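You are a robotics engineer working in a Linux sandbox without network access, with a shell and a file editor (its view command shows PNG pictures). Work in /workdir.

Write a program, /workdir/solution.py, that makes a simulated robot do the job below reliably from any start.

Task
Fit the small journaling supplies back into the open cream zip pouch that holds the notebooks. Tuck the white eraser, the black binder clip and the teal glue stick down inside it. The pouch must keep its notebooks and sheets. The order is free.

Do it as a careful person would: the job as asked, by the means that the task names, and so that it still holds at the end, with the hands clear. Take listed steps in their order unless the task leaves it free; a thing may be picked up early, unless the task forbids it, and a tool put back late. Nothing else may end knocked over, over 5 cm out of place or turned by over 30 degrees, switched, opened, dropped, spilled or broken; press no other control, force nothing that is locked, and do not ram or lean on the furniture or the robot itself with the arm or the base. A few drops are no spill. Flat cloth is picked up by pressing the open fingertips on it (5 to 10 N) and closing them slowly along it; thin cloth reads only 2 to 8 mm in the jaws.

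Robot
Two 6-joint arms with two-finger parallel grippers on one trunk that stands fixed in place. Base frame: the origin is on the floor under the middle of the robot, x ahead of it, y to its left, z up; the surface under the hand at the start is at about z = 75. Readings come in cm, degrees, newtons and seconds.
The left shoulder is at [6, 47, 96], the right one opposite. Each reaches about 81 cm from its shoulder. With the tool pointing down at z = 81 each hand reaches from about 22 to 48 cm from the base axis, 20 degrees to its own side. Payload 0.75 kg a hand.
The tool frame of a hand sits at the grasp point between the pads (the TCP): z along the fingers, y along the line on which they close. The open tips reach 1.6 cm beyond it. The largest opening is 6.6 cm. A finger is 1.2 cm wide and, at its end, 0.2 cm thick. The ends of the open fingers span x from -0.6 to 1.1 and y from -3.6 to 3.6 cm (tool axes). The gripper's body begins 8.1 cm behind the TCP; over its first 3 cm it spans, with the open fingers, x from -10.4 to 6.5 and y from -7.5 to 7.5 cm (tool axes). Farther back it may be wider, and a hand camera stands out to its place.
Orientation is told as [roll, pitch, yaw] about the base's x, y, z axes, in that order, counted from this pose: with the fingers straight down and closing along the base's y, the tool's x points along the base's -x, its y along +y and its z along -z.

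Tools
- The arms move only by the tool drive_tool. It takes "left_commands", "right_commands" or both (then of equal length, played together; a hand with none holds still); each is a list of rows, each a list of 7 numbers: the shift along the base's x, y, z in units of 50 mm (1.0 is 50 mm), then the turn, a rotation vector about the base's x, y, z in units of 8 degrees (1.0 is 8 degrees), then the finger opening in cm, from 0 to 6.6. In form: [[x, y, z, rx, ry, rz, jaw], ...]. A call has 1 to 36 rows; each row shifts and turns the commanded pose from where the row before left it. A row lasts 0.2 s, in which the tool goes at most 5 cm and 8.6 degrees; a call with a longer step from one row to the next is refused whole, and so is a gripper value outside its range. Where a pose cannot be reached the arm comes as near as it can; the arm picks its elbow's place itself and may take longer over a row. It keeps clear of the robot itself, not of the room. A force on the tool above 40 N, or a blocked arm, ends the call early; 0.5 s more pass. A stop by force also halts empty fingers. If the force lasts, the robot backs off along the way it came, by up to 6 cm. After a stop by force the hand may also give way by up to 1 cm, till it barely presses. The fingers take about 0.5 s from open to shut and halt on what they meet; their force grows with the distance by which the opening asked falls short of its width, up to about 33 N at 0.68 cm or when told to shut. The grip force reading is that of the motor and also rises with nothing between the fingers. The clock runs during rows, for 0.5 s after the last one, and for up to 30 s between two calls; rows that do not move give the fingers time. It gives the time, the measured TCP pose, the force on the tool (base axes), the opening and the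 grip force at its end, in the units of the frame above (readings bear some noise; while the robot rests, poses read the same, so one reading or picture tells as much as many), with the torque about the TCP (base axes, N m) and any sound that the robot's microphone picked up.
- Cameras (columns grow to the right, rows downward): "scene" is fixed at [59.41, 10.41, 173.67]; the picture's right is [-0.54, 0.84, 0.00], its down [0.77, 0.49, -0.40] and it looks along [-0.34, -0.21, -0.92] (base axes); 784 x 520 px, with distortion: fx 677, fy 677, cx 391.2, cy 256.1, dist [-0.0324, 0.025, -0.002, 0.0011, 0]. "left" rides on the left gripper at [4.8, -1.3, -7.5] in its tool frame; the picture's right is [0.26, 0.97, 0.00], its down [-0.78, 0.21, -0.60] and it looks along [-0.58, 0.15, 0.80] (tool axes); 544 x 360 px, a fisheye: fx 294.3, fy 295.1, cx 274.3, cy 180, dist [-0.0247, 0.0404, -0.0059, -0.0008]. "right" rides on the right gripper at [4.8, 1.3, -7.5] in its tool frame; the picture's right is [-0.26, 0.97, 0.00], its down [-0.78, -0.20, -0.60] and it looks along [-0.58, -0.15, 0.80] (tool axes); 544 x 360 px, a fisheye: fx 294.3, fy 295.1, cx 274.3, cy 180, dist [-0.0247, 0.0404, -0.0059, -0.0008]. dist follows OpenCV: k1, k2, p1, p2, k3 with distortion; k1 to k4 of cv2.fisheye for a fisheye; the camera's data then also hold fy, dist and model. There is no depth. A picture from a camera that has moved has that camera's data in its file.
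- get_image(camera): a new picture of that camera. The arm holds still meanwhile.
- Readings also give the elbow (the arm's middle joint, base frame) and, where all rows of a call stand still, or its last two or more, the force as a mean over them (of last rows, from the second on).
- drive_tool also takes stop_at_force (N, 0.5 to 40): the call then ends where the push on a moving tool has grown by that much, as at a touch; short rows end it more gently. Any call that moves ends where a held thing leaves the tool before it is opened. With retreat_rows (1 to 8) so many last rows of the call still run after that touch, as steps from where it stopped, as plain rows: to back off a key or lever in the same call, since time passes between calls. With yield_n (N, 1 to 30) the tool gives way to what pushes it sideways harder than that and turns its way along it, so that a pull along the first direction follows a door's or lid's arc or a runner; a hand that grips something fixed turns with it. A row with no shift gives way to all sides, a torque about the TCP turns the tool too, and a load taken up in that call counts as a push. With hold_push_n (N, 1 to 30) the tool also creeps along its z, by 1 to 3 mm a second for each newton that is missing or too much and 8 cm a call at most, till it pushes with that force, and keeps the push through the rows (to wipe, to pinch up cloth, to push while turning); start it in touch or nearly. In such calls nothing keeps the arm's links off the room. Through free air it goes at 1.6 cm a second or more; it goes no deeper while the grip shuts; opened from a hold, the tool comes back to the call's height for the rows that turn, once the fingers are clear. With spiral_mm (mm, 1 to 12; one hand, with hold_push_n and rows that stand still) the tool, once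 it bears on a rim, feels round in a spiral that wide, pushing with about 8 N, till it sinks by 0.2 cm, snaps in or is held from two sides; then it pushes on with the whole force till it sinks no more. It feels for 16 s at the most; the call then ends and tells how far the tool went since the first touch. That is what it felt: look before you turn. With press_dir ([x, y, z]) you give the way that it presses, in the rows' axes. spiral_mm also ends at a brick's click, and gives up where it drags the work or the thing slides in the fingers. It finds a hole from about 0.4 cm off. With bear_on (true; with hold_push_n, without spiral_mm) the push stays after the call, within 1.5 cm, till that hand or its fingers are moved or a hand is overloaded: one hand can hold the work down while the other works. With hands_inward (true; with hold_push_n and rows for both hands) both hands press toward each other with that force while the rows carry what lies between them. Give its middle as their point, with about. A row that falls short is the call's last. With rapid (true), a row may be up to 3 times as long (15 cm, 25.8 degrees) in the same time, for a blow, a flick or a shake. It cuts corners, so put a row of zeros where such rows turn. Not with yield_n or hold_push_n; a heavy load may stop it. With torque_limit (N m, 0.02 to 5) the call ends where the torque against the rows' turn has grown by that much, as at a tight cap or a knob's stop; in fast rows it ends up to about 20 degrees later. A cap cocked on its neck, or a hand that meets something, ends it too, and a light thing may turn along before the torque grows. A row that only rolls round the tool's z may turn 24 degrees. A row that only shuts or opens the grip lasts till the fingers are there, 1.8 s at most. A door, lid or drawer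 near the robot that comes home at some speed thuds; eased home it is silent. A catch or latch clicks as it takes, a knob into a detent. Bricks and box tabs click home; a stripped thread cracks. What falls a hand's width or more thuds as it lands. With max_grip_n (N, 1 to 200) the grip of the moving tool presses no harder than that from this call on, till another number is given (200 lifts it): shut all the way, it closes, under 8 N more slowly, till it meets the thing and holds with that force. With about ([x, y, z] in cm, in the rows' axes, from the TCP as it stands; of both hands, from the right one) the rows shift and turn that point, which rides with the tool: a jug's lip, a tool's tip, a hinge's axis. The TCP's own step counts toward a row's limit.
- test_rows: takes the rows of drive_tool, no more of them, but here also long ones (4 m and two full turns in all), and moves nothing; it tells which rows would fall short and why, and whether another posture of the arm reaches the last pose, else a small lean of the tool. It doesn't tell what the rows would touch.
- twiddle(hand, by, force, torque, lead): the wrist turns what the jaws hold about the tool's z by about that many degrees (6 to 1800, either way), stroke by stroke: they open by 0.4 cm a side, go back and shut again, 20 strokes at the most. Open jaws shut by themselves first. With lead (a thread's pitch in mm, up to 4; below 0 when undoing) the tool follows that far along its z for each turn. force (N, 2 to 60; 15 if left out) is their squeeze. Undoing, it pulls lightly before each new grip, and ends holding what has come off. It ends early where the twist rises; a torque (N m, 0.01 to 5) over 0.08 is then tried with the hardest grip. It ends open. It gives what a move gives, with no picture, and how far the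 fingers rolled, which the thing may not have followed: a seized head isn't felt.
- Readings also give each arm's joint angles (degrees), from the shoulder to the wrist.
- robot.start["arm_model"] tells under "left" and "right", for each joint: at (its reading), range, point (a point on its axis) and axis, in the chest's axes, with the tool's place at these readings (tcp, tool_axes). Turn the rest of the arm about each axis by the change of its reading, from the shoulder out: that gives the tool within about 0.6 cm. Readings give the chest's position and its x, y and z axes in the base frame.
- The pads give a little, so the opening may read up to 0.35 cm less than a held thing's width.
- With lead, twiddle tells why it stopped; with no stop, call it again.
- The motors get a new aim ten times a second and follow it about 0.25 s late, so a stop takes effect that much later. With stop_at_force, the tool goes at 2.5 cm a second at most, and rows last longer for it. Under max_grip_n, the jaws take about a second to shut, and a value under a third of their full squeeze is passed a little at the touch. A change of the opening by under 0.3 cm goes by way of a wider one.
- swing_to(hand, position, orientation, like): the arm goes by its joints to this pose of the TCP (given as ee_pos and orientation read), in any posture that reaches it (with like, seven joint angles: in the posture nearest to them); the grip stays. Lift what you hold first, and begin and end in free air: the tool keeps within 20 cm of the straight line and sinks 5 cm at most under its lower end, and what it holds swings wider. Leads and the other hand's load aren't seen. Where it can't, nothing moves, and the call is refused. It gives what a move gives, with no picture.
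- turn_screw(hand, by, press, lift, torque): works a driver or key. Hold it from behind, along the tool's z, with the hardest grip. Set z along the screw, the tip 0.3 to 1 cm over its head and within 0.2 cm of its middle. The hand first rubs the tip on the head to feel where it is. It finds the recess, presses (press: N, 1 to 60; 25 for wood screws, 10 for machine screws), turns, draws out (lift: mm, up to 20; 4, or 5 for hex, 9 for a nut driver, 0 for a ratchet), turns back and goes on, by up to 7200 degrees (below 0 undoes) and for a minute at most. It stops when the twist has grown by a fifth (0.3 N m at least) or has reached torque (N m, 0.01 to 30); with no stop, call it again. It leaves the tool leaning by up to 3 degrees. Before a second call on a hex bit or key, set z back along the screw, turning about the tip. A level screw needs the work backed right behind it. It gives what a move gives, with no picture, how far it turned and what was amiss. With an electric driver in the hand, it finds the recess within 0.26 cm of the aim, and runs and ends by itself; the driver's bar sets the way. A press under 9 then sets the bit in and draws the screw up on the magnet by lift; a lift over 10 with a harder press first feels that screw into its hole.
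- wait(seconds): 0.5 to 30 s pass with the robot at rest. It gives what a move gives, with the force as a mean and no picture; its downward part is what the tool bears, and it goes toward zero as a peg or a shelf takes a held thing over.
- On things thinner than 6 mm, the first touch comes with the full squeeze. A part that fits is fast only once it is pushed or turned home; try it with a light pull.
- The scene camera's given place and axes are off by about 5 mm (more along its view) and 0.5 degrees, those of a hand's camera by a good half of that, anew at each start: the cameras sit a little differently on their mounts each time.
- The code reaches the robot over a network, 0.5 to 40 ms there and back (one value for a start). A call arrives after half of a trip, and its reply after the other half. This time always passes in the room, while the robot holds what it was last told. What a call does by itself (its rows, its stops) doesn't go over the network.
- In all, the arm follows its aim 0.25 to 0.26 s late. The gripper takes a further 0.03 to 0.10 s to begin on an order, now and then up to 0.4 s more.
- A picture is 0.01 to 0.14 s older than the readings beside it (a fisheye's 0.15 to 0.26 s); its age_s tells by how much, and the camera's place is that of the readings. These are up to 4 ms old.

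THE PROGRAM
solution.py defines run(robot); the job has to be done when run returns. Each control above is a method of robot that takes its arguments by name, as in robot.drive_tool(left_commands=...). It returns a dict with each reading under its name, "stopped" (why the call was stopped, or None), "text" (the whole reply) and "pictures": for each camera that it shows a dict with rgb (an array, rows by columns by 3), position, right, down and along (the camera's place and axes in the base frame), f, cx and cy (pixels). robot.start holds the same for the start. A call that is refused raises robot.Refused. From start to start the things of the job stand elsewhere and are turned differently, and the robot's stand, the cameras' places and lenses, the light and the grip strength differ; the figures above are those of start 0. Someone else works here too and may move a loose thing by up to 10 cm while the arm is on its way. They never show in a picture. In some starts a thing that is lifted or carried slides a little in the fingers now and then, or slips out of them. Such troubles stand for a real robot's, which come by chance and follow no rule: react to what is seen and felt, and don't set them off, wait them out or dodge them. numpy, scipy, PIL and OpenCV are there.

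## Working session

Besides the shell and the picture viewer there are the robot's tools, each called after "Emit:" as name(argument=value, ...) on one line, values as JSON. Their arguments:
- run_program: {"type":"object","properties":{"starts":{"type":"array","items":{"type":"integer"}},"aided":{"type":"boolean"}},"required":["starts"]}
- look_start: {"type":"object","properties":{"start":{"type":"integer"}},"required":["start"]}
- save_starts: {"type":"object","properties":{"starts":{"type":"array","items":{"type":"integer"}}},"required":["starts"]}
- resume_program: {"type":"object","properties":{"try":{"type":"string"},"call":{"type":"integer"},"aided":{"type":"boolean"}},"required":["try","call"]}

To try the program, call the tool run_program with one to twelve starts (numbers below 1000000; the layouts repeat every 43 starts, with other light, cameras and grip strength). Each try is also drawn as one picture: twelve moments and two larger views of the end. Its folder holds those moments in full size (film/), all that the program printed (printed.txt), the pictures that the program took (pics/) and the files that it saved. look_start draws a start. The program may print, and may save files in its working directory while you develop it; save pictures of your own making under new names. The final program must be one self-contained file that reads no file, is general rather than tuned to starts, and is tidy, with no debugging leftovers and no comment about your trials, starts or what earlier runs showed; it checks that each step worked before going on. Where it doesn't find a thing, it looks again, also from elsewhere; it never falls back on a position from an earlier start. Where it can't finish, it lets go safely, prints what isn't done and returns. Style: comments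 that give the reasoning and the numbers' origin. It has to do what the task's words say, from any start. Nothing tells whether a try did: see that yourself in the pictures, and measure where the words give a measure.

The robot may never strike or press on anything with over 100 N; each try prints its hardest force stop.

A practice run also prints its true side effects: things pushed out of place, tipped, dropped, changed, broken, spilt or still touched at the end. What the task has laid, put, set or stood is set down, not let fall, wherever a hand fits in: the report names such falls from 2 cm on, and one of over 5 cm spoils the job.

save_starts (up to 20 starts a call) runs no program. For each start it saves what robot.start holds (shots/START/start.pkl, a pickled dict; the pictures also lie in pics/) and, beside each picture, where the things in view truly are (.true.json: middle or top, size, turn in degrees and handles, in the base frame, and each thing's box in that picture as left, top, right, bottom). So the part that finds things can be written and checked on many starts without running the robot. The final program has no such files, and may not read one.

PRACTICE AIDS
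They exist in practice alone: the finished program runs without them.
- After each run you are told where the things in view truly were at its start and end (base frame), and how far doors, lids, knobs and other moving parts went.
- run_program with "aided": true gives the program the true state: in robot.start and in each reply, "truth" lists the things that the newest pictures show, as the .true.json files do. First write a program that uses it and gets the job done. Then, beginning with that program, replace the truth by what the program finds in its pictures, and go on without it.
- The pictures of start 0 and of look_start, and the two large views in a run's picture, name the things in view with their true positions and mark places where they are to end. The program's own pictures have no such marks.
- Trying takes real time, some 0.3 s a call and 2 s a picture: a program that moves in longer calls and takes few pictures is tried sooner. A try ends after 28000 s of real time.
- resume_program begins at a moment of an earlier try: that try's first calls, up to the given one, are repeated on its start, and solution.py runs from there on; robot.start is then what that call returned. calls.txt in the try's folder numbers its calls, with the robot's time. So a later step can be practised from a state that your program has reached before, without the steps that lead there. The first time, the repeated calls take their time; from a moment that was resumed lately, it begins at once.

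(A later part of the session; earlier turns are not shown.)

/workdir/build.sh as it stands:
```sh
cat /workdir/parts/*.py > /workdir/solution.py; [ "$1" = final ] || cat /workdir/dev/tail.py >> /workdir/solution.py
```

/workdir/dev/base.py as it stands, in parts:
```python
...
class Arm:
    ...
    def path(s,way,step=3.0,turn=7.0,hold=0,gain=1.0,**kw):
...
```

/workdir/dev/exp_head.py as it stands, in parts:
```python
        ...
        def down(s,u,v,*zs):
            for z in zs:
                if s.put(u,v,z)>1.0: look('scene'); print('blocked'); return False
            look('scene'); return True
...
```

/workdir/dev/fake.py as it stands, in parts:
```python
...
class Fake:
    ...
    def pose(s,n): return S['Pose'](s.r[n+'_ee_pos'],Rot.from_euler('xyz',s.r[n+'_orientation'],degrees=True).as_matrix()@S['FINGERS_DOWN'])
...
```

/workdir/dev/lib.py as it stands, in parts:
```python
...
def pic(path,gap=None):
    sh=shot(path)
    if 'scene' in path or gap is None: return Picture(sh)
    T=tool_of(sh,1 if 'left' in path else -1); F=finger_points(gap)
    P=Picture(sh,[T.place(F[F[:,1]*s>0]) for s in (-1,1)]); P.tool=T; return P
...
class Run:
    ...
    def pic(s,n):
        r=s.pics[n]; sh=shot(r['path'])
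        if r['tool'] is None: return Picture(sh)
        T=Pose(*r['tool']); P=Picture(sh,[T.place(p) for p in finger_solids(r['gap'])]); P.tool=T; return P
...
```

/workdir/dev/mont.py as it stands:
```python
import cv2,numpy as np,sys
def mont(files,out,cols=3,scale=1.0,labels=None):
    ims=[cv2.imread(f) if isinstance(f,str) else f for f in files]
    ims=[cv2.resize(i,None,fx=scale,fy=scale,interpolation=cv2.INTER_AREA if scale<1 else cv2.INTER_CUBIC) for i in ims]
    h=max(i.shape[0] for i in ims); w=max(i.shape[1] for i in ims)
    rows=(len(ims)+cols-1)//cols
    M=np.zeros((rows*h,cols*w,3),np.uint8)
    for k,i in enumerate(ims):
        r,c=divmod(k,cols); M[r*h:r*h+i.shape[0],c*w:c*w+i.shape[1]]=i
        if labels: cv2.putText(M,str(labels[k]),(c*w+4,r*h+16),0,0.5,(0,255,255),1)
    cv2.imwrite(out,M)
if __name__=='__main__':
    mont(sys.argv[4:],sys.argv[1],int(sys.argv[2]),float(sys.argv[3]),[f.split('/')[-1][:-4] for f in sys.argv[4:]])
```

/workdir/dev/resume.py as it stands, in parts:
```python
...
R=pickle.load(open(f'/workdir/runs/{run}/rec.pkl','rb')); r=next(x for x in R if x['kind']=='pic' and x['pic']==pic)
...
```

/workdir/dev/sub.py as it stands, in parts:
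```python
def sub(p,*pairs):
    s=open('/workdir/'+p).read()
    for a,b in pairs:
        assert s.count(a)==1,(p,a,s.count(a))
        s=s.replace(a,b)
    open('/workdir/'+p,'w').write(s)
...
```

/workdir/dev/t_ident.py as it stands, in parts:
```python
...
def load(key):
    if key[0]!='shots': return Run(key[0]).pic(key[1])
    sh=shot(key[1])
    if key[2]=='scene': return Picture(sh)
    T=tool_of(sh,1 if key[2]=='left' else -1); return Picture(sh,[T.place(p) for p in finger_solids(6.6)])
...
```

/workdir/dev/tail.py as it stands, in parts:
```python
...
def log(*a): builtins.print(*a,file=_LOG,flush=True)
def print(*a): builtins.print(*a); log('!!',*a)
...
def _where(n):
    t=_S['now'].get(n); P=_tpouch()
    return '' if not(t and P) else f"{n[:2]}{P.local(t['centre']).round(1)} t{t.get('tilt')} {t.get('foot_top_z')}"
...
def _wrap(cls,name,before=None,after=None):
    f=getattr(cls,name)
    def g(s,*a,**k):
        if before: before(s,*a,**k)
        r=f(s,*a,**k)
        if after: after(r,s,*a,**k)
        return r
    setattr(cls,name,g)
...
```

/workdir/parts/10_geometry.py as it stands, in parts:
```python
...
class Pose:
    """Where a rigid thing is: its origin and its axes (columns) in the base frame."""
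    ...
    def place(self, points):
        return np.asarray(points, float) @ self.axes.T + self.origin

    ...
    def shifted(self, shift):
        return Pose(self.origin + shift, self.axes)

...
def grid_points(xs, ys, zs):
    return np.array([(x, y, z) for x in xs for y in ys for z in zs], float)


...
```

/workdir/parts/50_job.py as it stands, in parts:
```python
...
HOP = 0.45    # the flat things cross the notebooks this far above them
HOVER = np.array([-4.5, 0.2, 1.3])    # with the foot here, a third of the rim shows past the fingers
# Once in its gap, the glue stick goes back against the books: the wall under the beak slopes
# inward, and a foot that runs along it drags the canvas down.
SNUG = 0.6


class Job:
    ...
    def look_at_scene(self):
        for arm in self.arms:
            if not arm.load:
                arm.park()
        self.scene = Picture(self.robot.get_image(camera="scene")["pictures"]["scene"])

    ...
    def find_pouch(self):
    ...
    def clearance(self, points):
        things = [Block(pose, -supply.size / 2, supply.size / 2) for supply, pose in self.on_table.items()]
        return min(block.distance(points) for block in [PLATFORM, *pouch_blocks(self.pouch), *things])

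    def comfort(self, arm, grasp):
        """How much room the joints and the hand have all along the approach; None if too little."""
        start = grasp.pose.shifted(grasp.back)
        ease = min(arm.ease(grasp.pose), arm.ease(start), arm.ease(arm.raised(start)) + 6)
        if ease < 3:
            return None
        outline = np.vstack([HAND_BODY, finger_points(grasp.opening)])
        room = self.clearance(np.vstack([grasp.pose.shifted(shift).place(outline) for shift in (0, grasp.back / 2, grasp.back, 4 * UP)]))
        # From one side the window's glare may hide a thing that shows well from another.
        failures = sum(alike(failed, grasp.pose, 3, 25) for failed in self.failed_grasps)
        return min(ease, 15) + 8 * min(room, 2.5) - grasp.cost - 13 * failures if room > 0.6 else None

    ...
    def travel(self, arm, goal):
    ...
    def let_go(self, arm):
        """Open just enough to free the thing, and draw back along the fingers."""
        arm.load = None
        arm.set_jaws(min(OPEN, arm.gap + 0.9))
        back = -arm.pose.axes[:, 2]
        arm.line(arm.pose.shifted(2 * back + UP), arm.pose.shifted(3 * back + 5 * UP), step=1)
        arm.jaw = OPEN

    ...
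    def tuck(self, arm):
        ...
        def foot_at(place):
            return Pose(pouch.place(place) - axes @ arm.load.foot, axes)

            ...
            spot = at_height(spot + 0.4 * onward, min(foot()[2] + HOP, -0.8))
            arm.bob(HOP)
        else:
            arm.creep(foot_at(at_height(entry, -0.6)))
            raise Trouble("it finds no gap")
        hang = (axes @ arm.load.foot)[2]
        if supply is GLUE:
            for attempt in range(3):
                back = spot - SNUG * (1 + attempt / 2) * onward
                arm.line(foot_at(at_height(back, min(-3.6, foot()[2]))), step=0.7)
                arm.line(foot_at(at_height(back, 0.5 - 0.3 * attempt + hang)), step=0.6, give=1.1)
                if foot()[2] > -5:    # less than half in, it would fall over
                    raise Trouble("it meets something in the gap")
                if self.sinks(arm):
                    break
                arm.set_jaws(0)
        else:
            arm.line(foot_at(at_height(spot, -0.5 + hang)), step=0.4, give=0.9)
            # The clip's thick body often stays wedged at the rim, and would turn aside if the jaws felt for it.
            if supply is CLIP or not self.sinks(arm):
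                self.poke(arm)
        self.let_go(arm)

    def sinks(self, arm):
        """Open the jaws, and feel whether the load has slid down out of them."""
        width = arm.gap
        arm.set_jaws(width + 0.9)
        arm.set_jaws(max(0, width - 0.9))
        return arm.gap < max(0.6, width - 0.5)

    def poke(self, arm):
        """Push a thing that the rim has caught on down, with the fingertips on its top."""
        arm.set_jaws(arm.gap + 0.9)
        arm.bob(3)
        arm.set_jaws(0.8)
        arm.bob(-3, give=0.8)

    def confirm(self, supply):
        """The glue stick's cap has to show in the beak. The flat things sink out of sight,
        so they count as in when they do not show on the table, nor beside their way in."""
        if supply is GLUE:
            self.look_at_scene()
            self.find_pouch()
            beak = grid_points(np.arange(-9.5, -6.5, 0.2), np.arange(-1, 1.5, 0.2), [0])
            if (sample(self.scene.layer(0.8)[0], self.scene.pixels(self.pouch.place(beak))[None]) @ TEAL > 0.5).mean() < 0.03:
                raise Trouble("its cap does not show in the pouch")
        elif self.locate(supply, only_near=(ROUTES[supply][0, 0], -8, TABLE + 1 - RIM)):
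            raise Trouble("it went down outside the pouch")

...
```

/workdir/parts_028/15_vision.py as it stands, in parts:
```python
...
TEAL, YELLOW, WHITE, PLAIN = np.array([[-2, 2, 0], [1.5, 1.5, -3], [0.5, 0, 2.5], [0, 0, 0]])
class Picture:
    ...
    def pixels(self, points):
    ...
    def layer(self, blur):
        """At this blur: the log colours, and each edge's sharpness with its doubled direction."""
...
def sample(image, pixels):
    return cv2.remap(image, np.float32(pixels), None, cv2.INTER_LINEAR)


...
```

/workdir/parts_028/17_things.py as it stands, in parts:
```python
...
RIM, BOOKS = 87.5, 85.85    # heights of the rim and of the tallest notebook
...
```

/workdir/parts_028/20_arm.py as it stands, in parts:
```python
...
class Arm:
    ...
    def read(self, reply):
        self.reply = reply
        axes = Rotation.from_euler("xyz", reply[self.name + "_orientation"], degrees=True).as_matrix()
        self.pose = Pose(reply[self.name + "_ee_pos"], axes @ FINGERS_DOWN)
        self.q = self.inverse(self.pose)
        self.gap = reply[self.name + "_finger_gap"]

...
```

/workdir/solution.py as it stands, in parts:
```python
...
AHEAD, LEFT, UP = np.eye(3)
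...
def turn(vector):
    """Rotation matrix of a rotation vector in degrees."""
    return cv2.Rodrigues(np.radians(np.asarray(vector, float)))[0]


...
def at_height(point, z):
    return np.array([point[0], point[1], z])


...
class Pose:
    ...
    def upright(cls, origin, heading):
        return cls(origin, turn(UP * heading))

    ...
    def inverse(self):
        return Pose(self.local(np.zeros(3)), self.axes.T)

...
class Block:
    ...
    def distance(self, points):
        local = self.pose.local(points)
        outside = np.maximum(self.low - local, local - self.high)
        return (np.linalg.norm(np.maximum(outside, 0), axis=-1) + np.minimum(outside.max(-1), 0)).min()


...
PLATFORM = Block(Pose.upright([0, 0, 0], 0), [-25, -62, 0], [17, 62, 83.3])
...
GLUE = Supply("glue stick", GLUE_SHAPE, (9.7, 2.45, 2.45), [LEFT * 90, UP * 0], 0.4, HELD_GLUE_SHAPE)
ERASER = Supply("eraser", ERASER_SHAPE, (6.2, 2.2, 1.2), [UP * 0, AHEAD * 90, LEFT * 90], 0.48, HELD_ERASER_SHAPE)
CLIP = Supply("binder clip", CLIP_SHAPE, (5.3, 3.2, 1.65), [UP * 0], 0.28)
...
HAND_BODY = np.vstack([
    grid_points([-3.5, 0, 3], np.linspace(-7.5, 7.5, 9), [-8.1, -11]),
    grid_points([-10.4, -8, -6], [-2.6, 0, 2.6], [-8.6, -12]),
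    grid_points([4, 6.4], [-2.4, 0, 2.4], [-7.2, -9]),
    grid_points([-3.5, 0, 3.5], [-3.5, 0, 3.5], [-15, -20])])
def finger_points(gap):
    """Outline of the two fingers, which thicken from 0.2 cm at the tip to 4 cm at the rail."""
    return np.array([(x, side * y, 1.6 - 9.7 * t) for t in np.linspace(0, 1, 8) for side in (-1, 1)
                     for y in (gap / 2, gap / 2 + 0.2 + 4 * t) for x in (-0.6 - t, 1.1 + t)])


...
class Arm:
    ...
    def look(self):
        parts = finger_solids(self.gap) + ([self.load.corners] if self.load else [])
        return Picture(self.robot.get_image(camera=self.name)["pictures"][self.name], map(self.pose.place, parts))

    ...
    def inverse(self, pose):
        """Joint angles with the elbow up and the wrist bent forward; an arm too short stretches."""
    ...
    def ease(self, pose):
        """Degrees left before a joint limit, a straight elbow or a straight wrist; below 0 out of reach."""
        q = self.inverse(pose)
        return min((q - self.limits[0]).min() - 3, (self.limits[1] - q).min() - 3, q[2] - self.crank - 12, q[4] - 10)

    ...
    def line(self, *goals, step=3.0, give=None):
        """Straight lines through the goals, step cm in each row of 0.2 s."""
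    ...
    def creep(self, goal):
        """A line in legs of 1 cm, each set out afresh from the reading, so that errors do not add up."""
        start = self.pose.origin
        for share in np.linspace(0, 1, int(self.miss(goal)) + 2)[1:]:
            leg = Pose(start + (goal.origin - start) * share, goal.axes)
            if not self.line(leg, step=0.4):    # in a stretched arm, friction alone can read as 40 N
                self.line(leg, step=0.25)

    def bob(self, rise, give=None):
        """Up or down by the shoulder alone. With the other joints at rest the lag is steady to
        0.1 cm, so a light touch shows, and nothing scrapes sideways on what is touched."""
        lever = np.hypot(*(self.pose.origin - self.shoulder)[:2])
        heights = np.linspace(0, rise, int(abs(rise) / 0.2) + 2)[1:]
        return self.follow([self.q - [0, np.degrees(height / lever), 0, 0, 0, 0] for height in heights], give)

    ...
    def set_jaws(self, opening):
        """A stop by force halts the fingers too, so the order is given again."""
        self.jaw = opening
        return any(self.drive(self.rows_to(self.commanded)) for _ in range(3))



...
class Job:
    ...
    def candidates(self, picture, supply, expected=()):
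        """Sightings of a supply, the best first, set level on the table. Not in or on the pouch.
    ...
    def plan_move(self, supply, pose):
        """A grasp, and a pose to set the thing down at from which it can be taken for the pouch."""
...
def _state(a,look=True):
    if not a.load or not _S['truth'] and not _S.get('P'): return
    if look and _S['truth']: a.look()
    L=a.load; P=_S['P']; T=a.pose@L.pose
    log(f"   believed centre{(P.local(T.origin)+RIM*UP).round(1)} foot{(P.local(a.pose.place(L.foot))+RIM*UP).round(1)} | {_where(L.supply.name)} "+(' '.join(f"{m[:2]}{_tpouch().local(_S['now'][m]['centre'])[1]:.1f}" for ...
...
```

View /workdir/view/m.png

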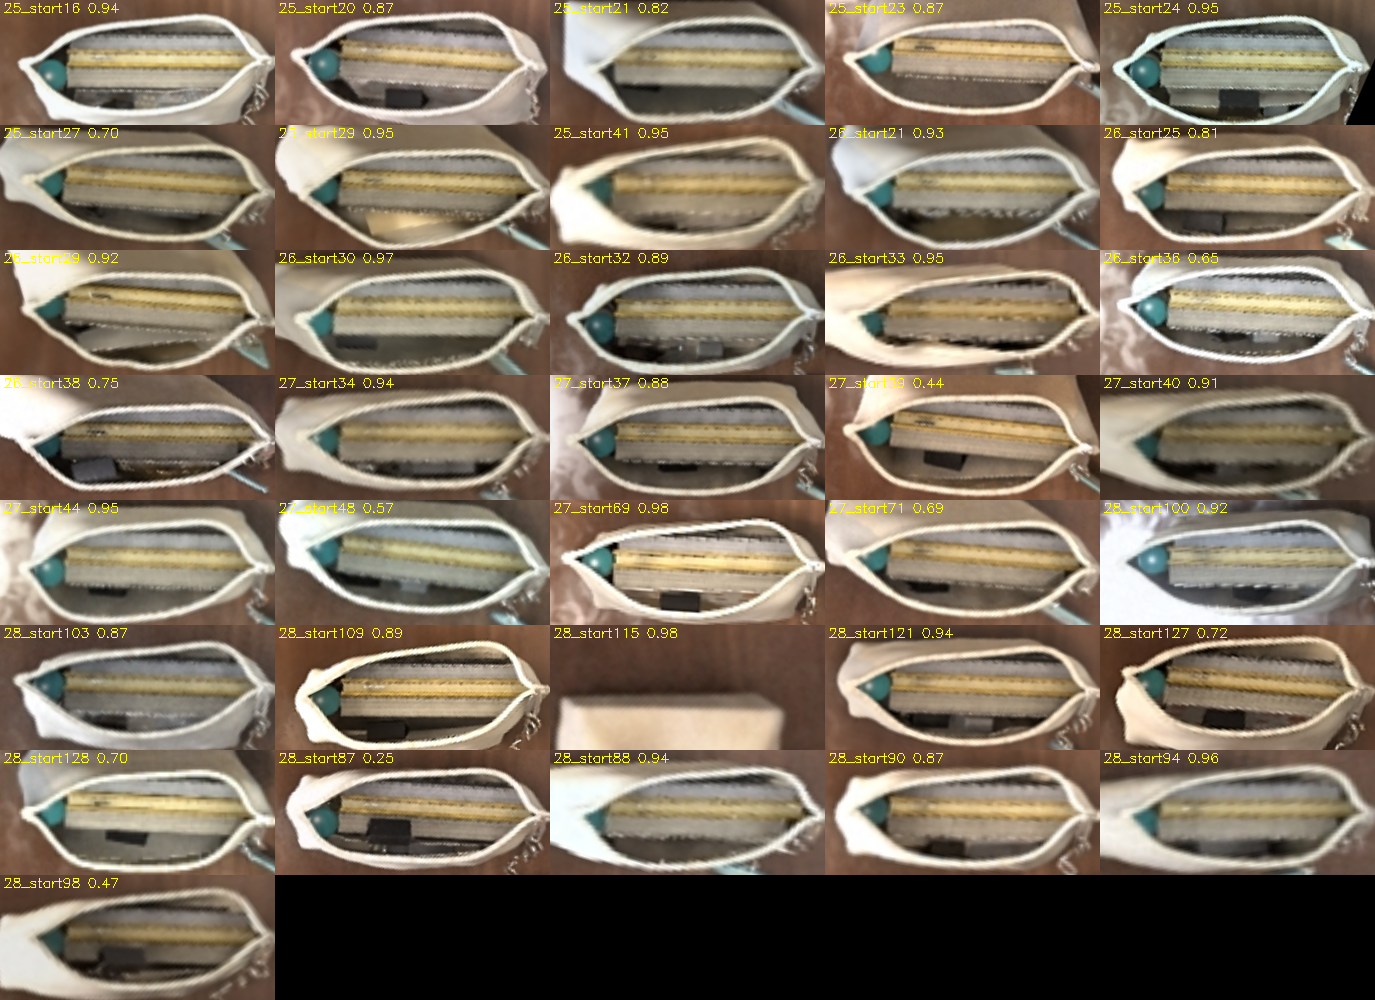

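```bash
cd /workdir; cat > dev/t_onbooks.py <<'E'
exec(open('/workdir/dev/lib.py').read())
import os
for d in sorted(glob.glob('/workdir/runs/02[1-8]_start*'))+sorted(glob.glob('/workdir/runs/03[1-9]_start*')):
    if not os.path.exists(d+'/rec.pkl'): continue
    run=Run(os.path.basename(d)); ks=[k for k in run.pics if 'scene' in k and run.pics[k]['pouch']]
    if not ks: continue
    k=ks[-1]; P=run.pic(k); pouch=Pose(*run.pics[k]['pouch'])
    mouth = grid_points(np.arange(-5.5, 3, 0.2), np.arange(-3, 2, 0.1), [BOOKS - RIM]).reshape(-1, 50, 3)
    colours = sample(P.layer(0.8)[0], P.pixels(pouch.place(mouth)))
    yellow = cv2.blur(colours @ YELLOW, (11, 21))[:, 15:].argmax(1) + 15
    o=[]
    for off in (11,13,15):
        tops = colours[np.arange(len(mouth)), yellow - off].mean(1); o.append(np.percentile(tops, 80) - np.percentile(tops, 20))
    print(run.name[1:3]+run.name[9:],*(f'{x:.2f}' for x in o),end=' | ')
E
python dev/t_onbooks.py
```

```text
211 0.13 0.12 0.11 | 2110 1.03 1.10 1.13 | 2111 0.16 0.17 0.15 | 2113 0.10 0.11 0.10 | 214 0.18 0.14 0.09 | 215 0.05 0.05 0.04 | 216 0.04 0.04 0.06 | 218 0.24 0.17 0.12 | 221 0.15 0.17 0.18 | 2215 0.11 0.14 0.13 | 2217 0.17 0.16 0.15 | 2218 0.81 1.04 1.05 | 2219 0.11 0.13 0.15 | 224 0.38 0.52 0.63 | 225 0.03 0.02 0.03 | 228 0.15 0.24 0.41 | Traceback (most recent call last):
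  File "/workdir/dev/t_onbooks.py", line 5, in <module>
    run=Run(os.path.basename(d)); ks=[k for k in run.pics if 'scene' in k and run.pics[k]['pouch']]
  File "<string>", line 39, in __init__
KeyError: 'kind'
```

```bash
cd /workdir; sed -i "s/02\[1-8\]_start/02[5-8]_start/" dev/t_onbooks.py; python dev/t_onbooks.py; grep -h END runs/021_start10/log.txt runs/022_start18/log.txt runs/022_start4/log.txt | cut -c1-170
```

```text
2516 0.05 0.07 0.06 | 2520 0.06 0.07 0.06 | 2521 0.12 0.11 0.11 | 2523 0.03 0.04 0.05 | 2524 0.05 0.06 0.06 | 2527 0.05 0.06 0.06 | 2529 0.06 0.05 0.04 | 2541 0.09 0.09 0.08 | 2621 0.07 0.07 0.07 | 2625 0.09 0.12 0.14 | 2629 0.14 0.10 0.14 | 2630 0.03 0.02 0.03 | 2632 0.17 0.19 0.18 | 2633 0.07 0.06 0.05 | 2636 0.04 0.05 0.04 | 2638 0.21 0.22 0.24 | 2734 0.07 0.06 0.06 | 2737 0.10 0.10 0.09 | 2739 0.24 0.17 0.13 | 2740 0.07 0.08 0.09 | 2744 0.03 0.04 0.04 | 2748 0.06 0.07 0.07 | 2769 0.02 0.02 0.03 | 2771 0.04 0.04 0.04 | 28100 0.01 0.01 0.02 | 28103 0.16 0.18 0.18 | 28109 0.11 0.13 0.11 | 28115 0.45 0.57 0.67 | 28121 0.04 0.06 0.06 | 28127 0.13 0.12 0.11 | 28128 0.04 0.04 0.03 | 2887 1.20 1.20 1.18 | 2888 0.10 0.09 0.07 | 2890 0.14 0.15 0.14 | 2894 0.06 0.06 0.05 | 2898 0.50 0.60 0.61 |   END gl[-8.4  0.2 80.8] t2 [75.9, 85.7] | er[-11.6 -11.5  75.6] t0 [75.0, 76.2] | bi[-16.1  -4.6  75.8] t0 [75.0, 76.7] [56.9, -0.5, 80.6]
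  END gl[-8.4 -0.  81. ] t5 [76.0, 85.9] | er[ 0.8 -2.9 79.8] t90 [76.6, 82.9] | bi[-16.1  -4.6  75.8] t0 [75.0, 76.7] [56.9, -0.7, 80.7]
  END gl[-8.3 -0.4 80.9] t9 [75.9, 86.0] | er[ 0.9 -3.  79.6] t93 [76.4, 82.8] | bi[-3.3 -3.  85.2] t60 [82.4, 87.9] [56.9, -0.8, 80.6]
  END gl[-8.  -0.3 80.8] t2 [75.9, 85.7] | er[-35.1   7.2  75.6] t0 [75.0, 76.2] | bi[-15.7   5.   75.8] t0 [75.0, 76.7] [57.3, -5.6, 80.6]
  END gl[-8.  -0.3 80.9] t5 [75.9, 85.8] | er[-39.6   6.9  75.6] t0 [75.0, 76.2] | bi[-3.2 -2.5 85.2] t108 [82.3, 88.1] [57.3, -5.7, 80.6]
```

```bash
cd /workdir; for d in 021_start10 022_start18 022_start4; do echo $d; awk '/^== binder/{f=1} /^== (glue|eraser)/{f=0} f' runs/$d/log.txt | grep -A22 "^tuck" | tail -22 | grep "tuck\|believed\|sink\|gone\|END" | sed 's/believed centre\[[^]]*\]//' | cut -c1-140; done
```

```text
021_start10
tuck right q[21. 37. 69. 55. 56. 95.] tilt55 foot[-3.7 -0.   4.4]
    foot[  1.6 -10.5  89.2] | bi[  1.3 -11.2  93. ] t86 [90.2, 95.7] kr-3.5 gr-1.5 ye-0.1
   sink False
    foot[-3.2 -0.7 84.8] | bi[-3.5 -1.4 88. ] t85 [85.3, 90.8] kr-3.5 gr-1.5 ye-0.0
    foot[-3.2 -0.6 85.1] | bi[-3.6 -1.1 88.4] t84 [85.6, 91.2] kr-3.5 gr-1.5 ye-0.0
    foot[-3.1 -3.4 85.1] | bi[-3.4 -4.  88.4] t84 [85.6, 91.2] kr-3.8 gr-1.5 ye-0.1
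   sink True
    foot[-3.4 -3.7 82.5] | bi[-3.7 -4.4 85.6] t84 [82.9, 88.4] kr-4.0 gr-1.5 ye-0.1
   sink True
    foot[-3.  -3.2 81.8] | bi[-3.3 -3.8 85. ] t84 [82.3, 87.8] kr-3.8 gr-1.5 ye-0.1
  END gl[-8.3 -0.4 80.9] t9 [75.9, 86.0] | er[ 0.9 -3.  79.6] t93 [76.4, 82.8] | bi[-3.3 -3.  85.2] t60 [82.4, 87.9] [56.9, -0.8, 80.6]
022_start18
022_start4
tuck left q[28. 35. 72. 61. 48. 96.] tilt51 foot[-3.1 -0.2  4. ]
    foot[-4.9 11.6 91.8] | bi[-4.6 10.5 94.6] t87 [91.9, 97.3] kr-2.8 gr-1.6 ye-0.2
   sink False
    foot[-2.9 -0.6 85.1] | bi[-2.5 -1.4 88. ] t88 [85.3, 90.7] kr-2.9 gr-1.7 ye-0.2
    foot[-3.  -0.8 86.2] | bi[-2.6 -1.7 89. ] t88 [86.4, 91.7] kr-2.8 gr-1.6 ye-0.2
    foot[-3.2 -3.3 85.4] | bi[-2.7 -4.3 88.3] t87 [85.6, 91.0] kr-3.6 gr-1.7 ye-0.3
   sink True
    foot[-3.4 -3.2 82.3] | bi[-2.9 -4.1 85.2] t87 [82.5, 87.9] kr-3.6 gr-1.7 ye-0.3
   sink True
    foot[-3.3 -3.5 82.9] | bi[-2.8 -4.4 85.8] t88 [83.1, 88.5] kr-3.6 gr-1.7 ye-0.3
   gone False 2.79
   sink True
    foot[-3.3 -3.3 81.7] | bi[-3.3 -2.6 84.7] t110 [81.8, 87.6] kr-2.3 gr-0.9 ye0.5
   gone False 2.85
   sink False
    foot[-3.4 -3.4 82.2] | bi[-3.5 -2.6 85.2] t112 [82.3, 88.1] kr-2.7 gr-1.4 ye-0.1
   gone False 2.91
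  END gl[-8.  -0.3 80.9] t5 [75.9, 85.8] | er[-39.6   6.9  75.6] t0 [75.0, 76.2] | bi[-3.2 -2.5 85.2] t108 [82.3, 88.1] [57.3, -5.7, 80.6]
```

```bash
cd /workdir; cat > /tmp/e.py <<'E'
exec(open('/workdir/dev/sub.py').read())
sub('parts/50_job.py',
('''        else:
            arm.line(foot_at(at_height(spot, -0.5 + hang)), step=0.4, give=0.9)
            # The clip's thick body often stays wedged at the rim, and would turn aside if the jaws felt for it.
            if supply is CLIP or not self.sinks(arm):
                self.poke(arm)
        self.let_go(arm)
''','''        else:
            arm.line(foot_at(at_height(spot - SNUG[supply] * onward, -0.5 + hang)), step=0.4, give=0.9)
            # The clip's thick body may stay wedged at the rim, and would turn aside if the jaws felt for it.
            if supply is CLIP or not self.sinks(arm):
                self.poke(arm)
        self.let_go(arm)
        for _ in range(2 * (supply is CLIP)):
            if self.clip_on_books():
                self.stroke(arm, [Pose(pouch.place(place) - axes @ FINGERTIP, axes) for place in STROKE])
            else:
                break
'''),
("back = spot - SNUG * (1","back = spot - SNUG[GLUE] * (1"),
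('''# Once in its gap, the glue stick goes back against the books: the wall under the beak slopes
# inward, and a foot that runs along it drags the canvas down.
SNUG = 0.6
''','''# Once in its gap, a thing goes back toward the books by this much. The wall under the beak slopes
# inward, and the glue stick would drag it down; a wall that the clip presses on flings it over.
SNUG = {GLUE: 0.6, ERASER: 0, CLIP: 0.4}
# The fingertips' way from over the yellow notebook to the right wall, 0.6 cm above the books.
STROKE = [(-1.8, 0.4, 1.0), (-1.8, 0.4, -1.05), (-1.8, -2.8, -1.05), (-1.8, -2.8, -1.6)]
FINGERTIP = np.array([-0.2, 0, 1.6])    # its lower edge, in tool axes
'''),
('''    def confirm(self, supply):''','''    def clip_on_books(self):
        """Whether the clip's black body has fallen over the pale top of the notebook beside the yellow one."""
        self.look_at_scene()
        self.find_pouch()
        mouth = grid_points(np.arange(-5.5, 3, 0.2), np.arange(-30, 20) / 10, [BOOKS - RIM]).reshape(-1, 50, 3)
        colours = sample(self.scene.layer(0.8)[0], self.scene.pixels(self.pouch.place(mouth)))
        yellow = cv2.blur(colours @ YELLOW, (11, 21))[:, 15:].argmax(1) + 15
        brightness = colours[np.arange(len(mouth)), yellow - 13].mean(1)
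        return np.ptp(np.percentile(brightness, [20, 80])) > 0.38    # shadows make up to 0.24, the clip 0.5 or more

    def stroke(self, arm, poses):
        """Sweep the clip off the books with the closed fingertips, so that it drops into its gap."""
        above, start, end, pressed = poses
        arm.jaw = 1.2
        self.travel(arm, above)
        arm.creep(above)
        if not arm.bob((start.origin - arm.pose.origin)[2], give=0.6):
            arm.bob(HOP)
        arm.creep(end)
        arm.bob((pressed.origin - arm.pose.origin)[2], give=0.8)
        arm.bob(4)

    def confirm(self, supply):'''))
E
python /tmp/e.py; cat >> dev/tail.py <<'E'
_wrap(Job,'clip_on_books',after=lambda r,s:log('  on books',r))
def _st(a):
    if _S['truth']: a.look(); log('   stroke',_where('binder clip'))
_wrap(Job,'stroke',before=lambda s,a,p:(log('  STROKE'),_S.update(stroke=a)),after=lambda r,s,a,p:_S.update(stroke=None))
_wrap(Arm,'creep',after=lambda r,a,*x,**k:_S.get('stroke') and _st(a))
_wrap(Arm,'bob',after=lambda r,a,*x,**k:_S.get('stroke') and _st(a))
E
python dev/resume.py 028_start87 240_right bi; cat >> solution.py <<'E'
SNUG[CLIP]=-0.9
E
```

```text
call 239
```

Emit:
resume_program(try="028_start87", call=239, aided=true)

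```text
start 87: the program ran to its end; ended at 434 s after 90 calls; force stops 0; side effects: none; picture: runs/031_start87/film.png
truly, at the start (base frame, cm): glue stick middle [31.9, 11.5, 79.8], turned -37.0 degrees; canvas zip pouch middle [67.1, -5.5, 80.8]; eraser middle [22.1, 4.1, 75.6], turned -95.0 degrees; binder clip middle [39.3, -12.8, 75.8], turned 17.0 degrees
truly, at the end (base frame, cm): glue stick middle [59.0, -5.0, 80.7], turned -96.0 degrees; canvas zip pouch middle [67.0, -6.0, 80.5]; eraser middle [68.5, -8.8, 77.1], turned 172.0 degrees; binder clip middle [62.8, -8.0, 78.7], turned 172.0 degrees; pink sticker book cover middle [59.4, -28.4, 75.5], turned to -0.0 degrees (shut 0.0, open 180.0); pink sticker book middle [59.3, -28.3, 75.2], turned -45.0 degrees; kraft card middle [66.6, -9.5, 80.8], its own corners [[62.5, -8.1, 75.1], [71.4, -9.5, 75.4], [70.9, -9.7, 86.5], [61.9, -9.5, 86.2]], 17% lying open; sticker sheet middle [66.4, -9.4, 80.7], its own corners [[60.9, -7.7, 75.1], [72.3, -9.5, 75.3], [72.0, -9.5, 86.3], [60.5, -9.0, 86.0]], 17% lying open; pen middle [56.0, -32.1, 76.0], turned -142.0 degrees; brush pen middle [58.7, -32.7, 76.1], turned 43.0 degrees; highlighter middle [60.9, -33.7, 76.5], turned 43.0 degrees; mesh pen pouch middle [58.2, -33.5, 76.5]; sticker sheet middle [66.5, -8.5, 80.5], its own corners [[60.5, -7.3, 75.1], [72.6, -8.6, 75.1], [72.6, -9.3, 85.9], [60.4, -9.0, 85.7]], 22% lying open; page flag dispenser middle [64.4, -33.3, 75.3], turned -45.0 degrees; pen middle [61.2, -36.0, 76.1], turned -137.0 degrees; grey notebook middle [67.2, -7.0, 80.2], turned -105.0 degrees
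truly, parts that move: grey notebook cover turns from 0 (shut) to 180 (open) degrees: -0 at the start, -0 to -0 on the way, -0 at the end; yellow notebook cover turns from 0 (shut) to 180 (open) degrees: -0 at the start, -0 to -0 on the way, -0 at the end; zip pull turns from 0 (shut) to 25 (open) degrees: 25 at the start, 24.8 to 25 on the way, 25 at the end; key ring turns from 0 (shut) to 120 (open) degrees: -31.2 at the start, -31.3 to -26.5 on the way, -31.3 at the end; white memo book cover turns from 0 (shut) to 180 (open) degrees: -0 at the start, -0 to -0 on the way, -0 at the end; lobster clasp turns from 0 (shut) to 110 (open) degrees: -21 at the start, -22.6 to -21 on the way, -22.6 at the end; black sticker album cover turns from 0 (shut) to 180 (open) degrees: -0 at the start, -0 to -0 on the way, -0 at the end; pink sticker book cover turns from 0 (shut) to 180 (open) degrees: -0 at the start, -0 to -0 on the way, -0 at the end
```

```bash
cd /workdir; cut -c1-170 runs/031_start87/log.txt
```

```text
  242_right sight_pouch ca q0.55 r0.00 v0.64 d[ 0.2 -0.4  0.6] w[ 0.  2. -1.]
  244_right sight_pouch ca q0.49 r0.00 v1.00 d[ 0.4 -0.1  0.4] w[ 1.  0. -1.]
  246_right check_load foot[-2.9  0.2  4.1] tilt51 lean-1
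  246_right sight_pouch ca q0.29 r0.00 v0.25 d[-1.2 -0.1 -0.4] w[-0. -0.  2.]
tuck right q[28. 45. 61. 53. 36. 90.] tilt51 foot[-2.9  0.2  4.1]
  true pouch [67.1 -5.8  0. ] -7
   believed centre[-4.   0.5 91.4] foot[-3.2  0.5 88.9] | bi[-5.  -0.3 91.8] t84 [88.7, 94.9] gr-1.3 ye0.2
   believed centre[-2.1 -0.4 90.7] foot[-1.3 -0.4 88.2] | bi[-3.1 -1.2 91.1] t84 [88.0, 94.2] gr-1.3 ye0.2
   sink False
   believed centre[-2.1 -0.8 87.7] foot[-1.4 -0.8 85.2] | bi[-3.1 -1.5 88.1] t82 [85.0, 91.3] gr-1.3 ye0.1
   hop
   believed centre[-2.2 -0.9 88.1] foot[-1.6 -1.  85.5] | bi[-3.2 -1.7 88.5] t82 [85.4, 91.6] gr-1.3 ye0.2
   believed centre[-2.  -2.5 88. ] foot[-1.3 -2.5 85.4] | bi[-2.9 -3.3 88.3] t84 [85.2, 91.4] gr-1.3 ye0.2
   sink True
   believed centre[-2.2 -2.9 86.4] foot[-1.5 -2.9 83.9] | bi[-3.2 -3.7 86.8] t83 [83.6, 89.9] gr-1.3 ye0.2
   sink True
   believed centre[-1.7 -3.2 85.1] foot[-0.9 -3.2 82.6] | bi[-2.6 -4.  85.4] t84 [82.3, 88.6] gr-1.5 ye-0.1
   sink poke
   hop
   believed centre[-1.3 -3.5 87.3] foot[-0.5 -3.4 84.8] | bi[-4.2 -2.7 79.3] t90 [76.5, 82.2] gr-1.2 ye0.2
   sink True
   believed centre[-1.6 -3.5 84.9] foot[-0.8 -3.5 82.3] | bi[-4.1 -2.7 79.1] t91 [76.2, 82.1] gr-1.2 ye0.2
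  323_scene find_pouch ca q0.44 r0.00 v1.00 d[-0.2 -0.2 -0.1] w[ 0. -0.  0.]
  on books False
  END gl[-8.1 -0.2 80.7] t12 [75.7, 85.7] | er[ 1.8 -2.8 77.1] t101 [75.9, 78.3] | bi[-4.  -2.7 78.7] t90 [75.8, 81.6] [67.0, -6.0, 80.5]
  confirm binder clip t=421.9
  326_scene find_pouch ca q0.46 r0.00 v1.00 d[-0.2  0.1 -0.1] w[-0.  0. -0.]
  326_scene cand bi  true [62.8, -8.0, 78.7] 172.0
  329_right cand bi  true [62.8, -8.0, 78.7] 172.0
cpu 7
```

```bash
cd /workdir; python dev/resume.py 028_start87 240_right bi; cat >> solution.py <<'E'
def _tip(s,arm):
    P=_S['P']; pivot=P.place([-1.2,-2.4,-2.1]); R=turn(-P.axes[:,0]*22)
    T=Pose(pivot+R@(arm.pose.origin-pivot)+0.5*P.axes[:,1]+0.2*UP,R@arm.pose.axes); arm.line(T,step=0.5); _state(arm)
    arm.set_jaws(arm.gap+0.9); arm.bob(3)
Job.poke=_tip
E
```

```text
call 239
```

Emit:
resume_program(try="028_start87", call=239, aided=true)

```text
start 87: the program ran to its end; ended at 422 s after 74 calls; force stops 0; side effects: none; picture: runs/032_start87/film.png
truly, at the start (base frame, cm): glue stick middle [31.9, 11.5, 79.8], turned -37.0 degrees; canvas zip pouch middle [67.1, -5.5, 80.8]; eraser middle [22.1, 4.1, 75.6], turned -95.0 degrees; binder clip middle [39.3, -12.8, 75.8], turned 17.0 degrees
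truly, at the end (base frame, cm): glue stick middle [59.0, -4.8, 80.8], turned -93.0 degrees; canvas zip pouch middle [67.0, -5.9, 80.6]; binder clip middle [65.1, -8.3, 81.4], turned 172.0 degrees; pink sticker book cover middle [59.4, -28.4, 75.5], turned to -0.0 degrees (shut 0.0, open 180.0); pink sticker book middle [59.3, -28.3, 75.2], turned -45.0 degrees; kraft card middle [66.6, -9.4, 80.9], its own corners [[62.4, -8.2, 75.2], [71.3, -9.5, 75.5], [70.9, -9.7, 86.6], [61.9, -9.2, 86.3]], 17% lying open; sticker sheet middle [66.3, -9.2, 80.7], its own corners [[60.8, -7.8, 75.1], [72.2, -9.6, 75.4], [71.9, -9.4, 86.4], [60.4, -8.9, 86.1]], 16% lying open; brush pen middle [58.7, -32.7, 76.1], turned 43.0 degrees; highlighter middle [60.9, -33.7, 76.5], turned 43.0 degrees; pen middle [56.0, -32.1, 76.0], turned -142.0 degrees; mesh pen pouch middle [58.2, -33.5, 76.5]; sticker sheet middle [66.4, -8.5, 80.4], its own corners [[60.5, -6.9, 75.1], [72.6, -8.5, 75.1], [72.4, -9.5, 85.9], [60.3, -8.8, 85.7]], 23% lying open; page flag dispenser middle [64.4, -33.3, 75.3], turned -45.0 degrees; pen middle [61.2, -36.0, 76.1], turned -137.0 degrees; grey notebook middle [67.2, -7.0, 80.2], turned 84.0 degrees; key ring middle [75.4, -9.1, 85.3], turned to -30.1 degrees (shut 0.0, open 120.0)
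truly, parts that move: grey notebook cover turns from 0 (shut) to 180 (open) degrees: -0 at the start, -0 to -0 on the way, -0 at the end; yellow notebook cover turns from 0 (shut) to 180 (open) degrees: -0 at the start, -0 to -0 on the way, -0 at the end; zip pull turns from 0 (shut) to 25 (open) degrees: 25 at the start, 24.9 to 25 on the way, 25 at the end; key ring turns from 0 (shut) to 120 (open) degrees: -31.2 at the start, -31.2 to -28.8 on the way, -30.1 at the end; white memo book cover turns from 0 (shut) to 180 (open) degrees: -0 at the start, -0 to -0 on the way, -0 at the end; lobster clasp turns from 0 (shut) to 110 (open) degrees: -21 at the start, -21 to -21 on the way, -21 at the end; black sticker album cover turns from 0 (shut) to 180 (open) degrees: -0 at the start, -0 to -0 on the way, -0 at the end; pink sticker book cover turns from 0 (shut) to 180 (open) degrees: -0 at the start, -0 to -0 on the way, -0 at the end
```

```bash
cd /workdir; tail -n +15 runs/032_start87/log.txt | cut -c1-170
```

```text
   believed centre[-2.3 -2.7 86.2] foot[-1.5 -2.7 83.7] | bi[-3.1 -3.6 86.8] t83 [83.7, 89.9] gr-1.3 ye0.1
   sink True
   believed centre[-1.6 -2.1 84.8] foot[-0.8 -2.  82.3] | bi[-2.4 -2.9 85.4] t84 [82.3, 88.5] kr-4.0 gr-1.4 ye0.0
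   believed centre[-1.6 -2.1 84.3] foot[-0.9 -3.  81.9] | bi[-2.3 -2.8 85.4] t62 [82.3, 88.5] kr-3.7 gr-1.2 ye0.2
   hop
   believed centre[-1.2 -1.6 87.6] foot[-0.4 -2.5 85.2] | bi[-1.7 -2.7 81.4] t90 [78.4, 84.4] kr-3.6 gr-1.2 ye0.2
  307_scene find_pouch ca q0.46 r0.00 v1.00 d[ 0.   0.2 -0. ] w[-0. -0. -1.]
  on books False
  END gl[-8.2 -0.  80.8] t9 [75.8, 85.8] | bi[-1.7 -2.7 81.4] t90 [78.4, 84.4] [67.0, -5.9, 80.6]
  confirm binder clip t=410.6
  310_scene find_pouch ca q0.46 r0.00 v1.00 d[-0.1 -0.1 -0. ] w[ 0. -0.  0.]
  310_scene cand bi  true [65.1, -8.3, 81.4] 172.0
  313_right cand bi  true [65.1, -8.3, 81.4] 172.0
cpu 6
```

```bash
cd /workdir; python - <<'E'
import cv2,numpy as np
ims=[cv2.imread(f'runs/028_start{s}/film.png')[600:,:640] for s in (87,98)]
cv2.imwrite('view/m.png',cv2.resize(np.hstack(ims),None,fx=1.25,fy=1.25,interpolation=cv2.INTER_CUBIC))
E
ls runs/028_start98 runs/028_start98/pics | head -20
```

```text
runs/028_start98:
calls.txt
film
film.png
log.txt
pics
printed.txt
rec.pkl
solution.py

runs/028_start98/pics:
000_left.json
000_left.png
000_right.json
000_right.png
000_scene.json
000_scene.png
004_scene.json
004_scene.png
008_left.json
```

View /workdir/view/m.png

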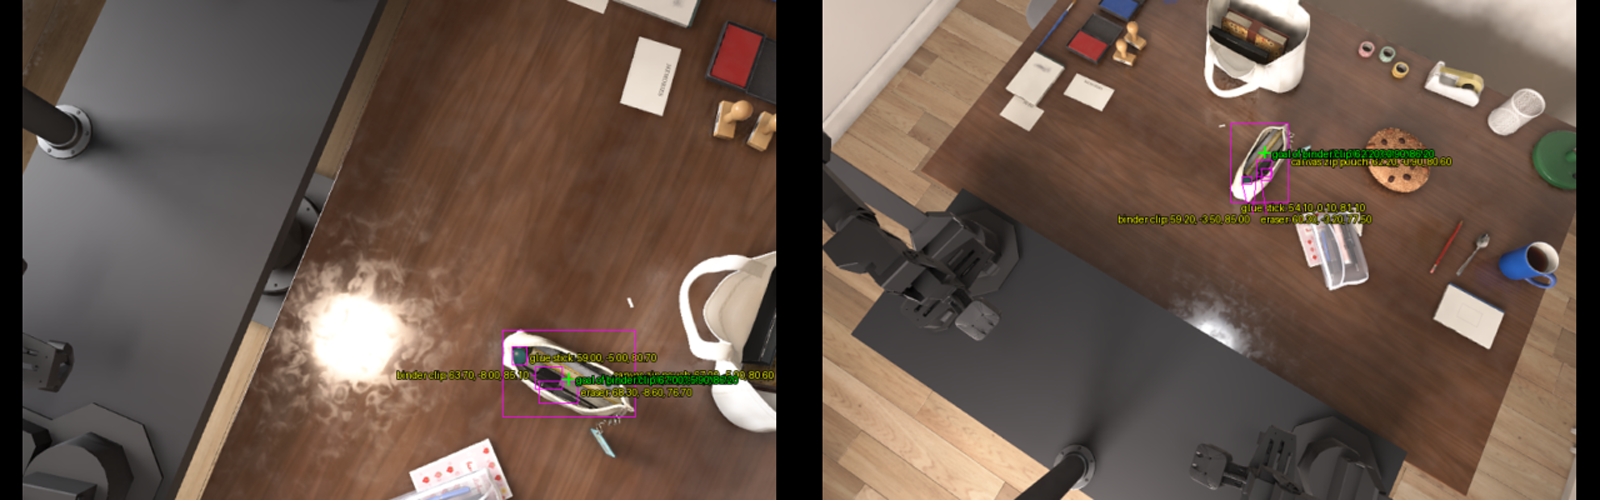

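```bash
cd /workdir; cat > /tmp/v.py <<'E'
exec(open('/workdir/dev/lib.py').read())
class Rb: start=pickle.load(open('/workdir/shots/2/start.pkl','rb'))
job=Job(Rb); r=Run('028_start88'); job.scene=r.pic('127_scene'); job.pouch=Pose(*r.pics['127_scene']['pouch'])
for x,y,h in [(21.7,27.3,-91),(23.2,18.1,-95),(20.5,10,90),(20.5,20,70),(21,-25,90)]:
    pose=Pose.upright([x,y,75.6],h); t=time.time(); m=job.plan_move(ERASER,pose)
    if not m: print(x,y,'none'); continue
    a,g,there=m; out=np.vstack([HAND_BODY,finger_points(g.opening)])
    print(x,y,a.name,'cost',g.cost,'open',round(g.opening,1),'room',round(PLATFORM.distance(g.pose.place(out)),1),'ease',round(a.ease(g.pose)),a.inverse(g.pose).round(),(g.pose.axes[:,1]@pose.axes).round(2),round(time.time()-t,1))
for k in ['081_left','106_left','130_left']:
    P=r.pic(k); print(k,[(s.pose.origin.round(1),round(s.quality,2)) for s in job.candidates(P,ERASER,[Pose.upright([22,27,75.6],89)])])
E
python /tmp/v.py; sh build.sh; python -m pyflakes solution.py 2>/dev/null | head
```

```text
21.7 27.3 left cost 13.899999999999999 open 4.2 room 0.8 ease 23 [  28.   17.  145.   60.   35. -149.] [0.5  0.87 0.  ] 2.0
23.2 18.1 left cost 8.5 open 6.0 room 2.1 ease 27 [  42.   24.  130.   56.   37. -132.] [0.5  0.87 0.  ] 1.9
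20.5 10 left cost 25.9 open 4.2 room 1.0 ease 35 [  53.   31.  114.   49.   45. -102.] [-0.49 -0.85 -0.21] 1.4
20.5 20 left cost 10.3 open 6.0 room 1.2 ease 31 [  39.   22.  133.   48.   42. -141.] [-0.5  -0.87  0.  ] 1.7
21 -25 right cost 25.9 open 4.2 room 1.5 ease 34 [  33.   21.  136.   47.   44. -125.] [-0.49  0.85  0.21] 2.1
081_left [(array([20.7, 27.4, 75.6]), np.float64(0.56))]
106_left [(array([22.3, 28.8, 75.6]), np.float64(0.58))]
130_left [(array([20.9, 27.3, 75.6]), np.float64(0.45))]
```

```bash
cd /workdir; cat > /tmp/e.py <<'E'
exec(open('/workdir/dev/sub.py').read())
sub('parts/50_job.py',
('''        room = self.clearance(np.vstack([grasp.pose.shifted(shift).place(outline) for shift in (0, grasp.back / 2, grasp.back, 4 * UP)]))
''','''        swept = np.vstack([grasp.pose.shifted(shift).place(outline) for shift in (0, grasp.back / 2, grasp.back, 4 * UP)])
        room = self.clearance(swept)
        cramped = max(0, 1.6 - PLATFORM.distance(swept))    # within about 1 cm of its own plate the robot goes no farther
'''),
("- grasp.cost - 13 * failures if","- 20 * cramped - grasp.cost - 13 * failures if"))
E
python /tmp/e.py; python /tmp/v.py | head -5; sh build.sh; cp -r parts parts_033
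```

```text
21.7 27.3 left cost 25.9 open 4.2 room 2.2 ease 35 [  28.   20.  137.   44.   45. -127.] [ 0.49  0.85 -0.21] 2.0
23.2 18.1 left cost 8.5 open 6.0 room 2.1 ease 27 [  42.   24.  130.   56.   37. -132.] [0.5  0.87 0.  ] 2.0
20.5 10 left cost 25.9 open 4.2 room 1.0 ease 35 [  53.   31.  114.   49.   45. -102.] [-0.49 -0.85 -0.21] 1.5
20.5 20 left cost 15.7 open 4.2 room 1.8 ease 31 [  39.   22.  133.   48.   42. -141.] [-0.5  -0.87  0.  ] 1.8
21 -25 right cost 25.9 open 4.2 room 1.5 ease 34 [  33.   21.  136.   47.   44. -125.] [-0.49  0.85  0.21] 2.0
```

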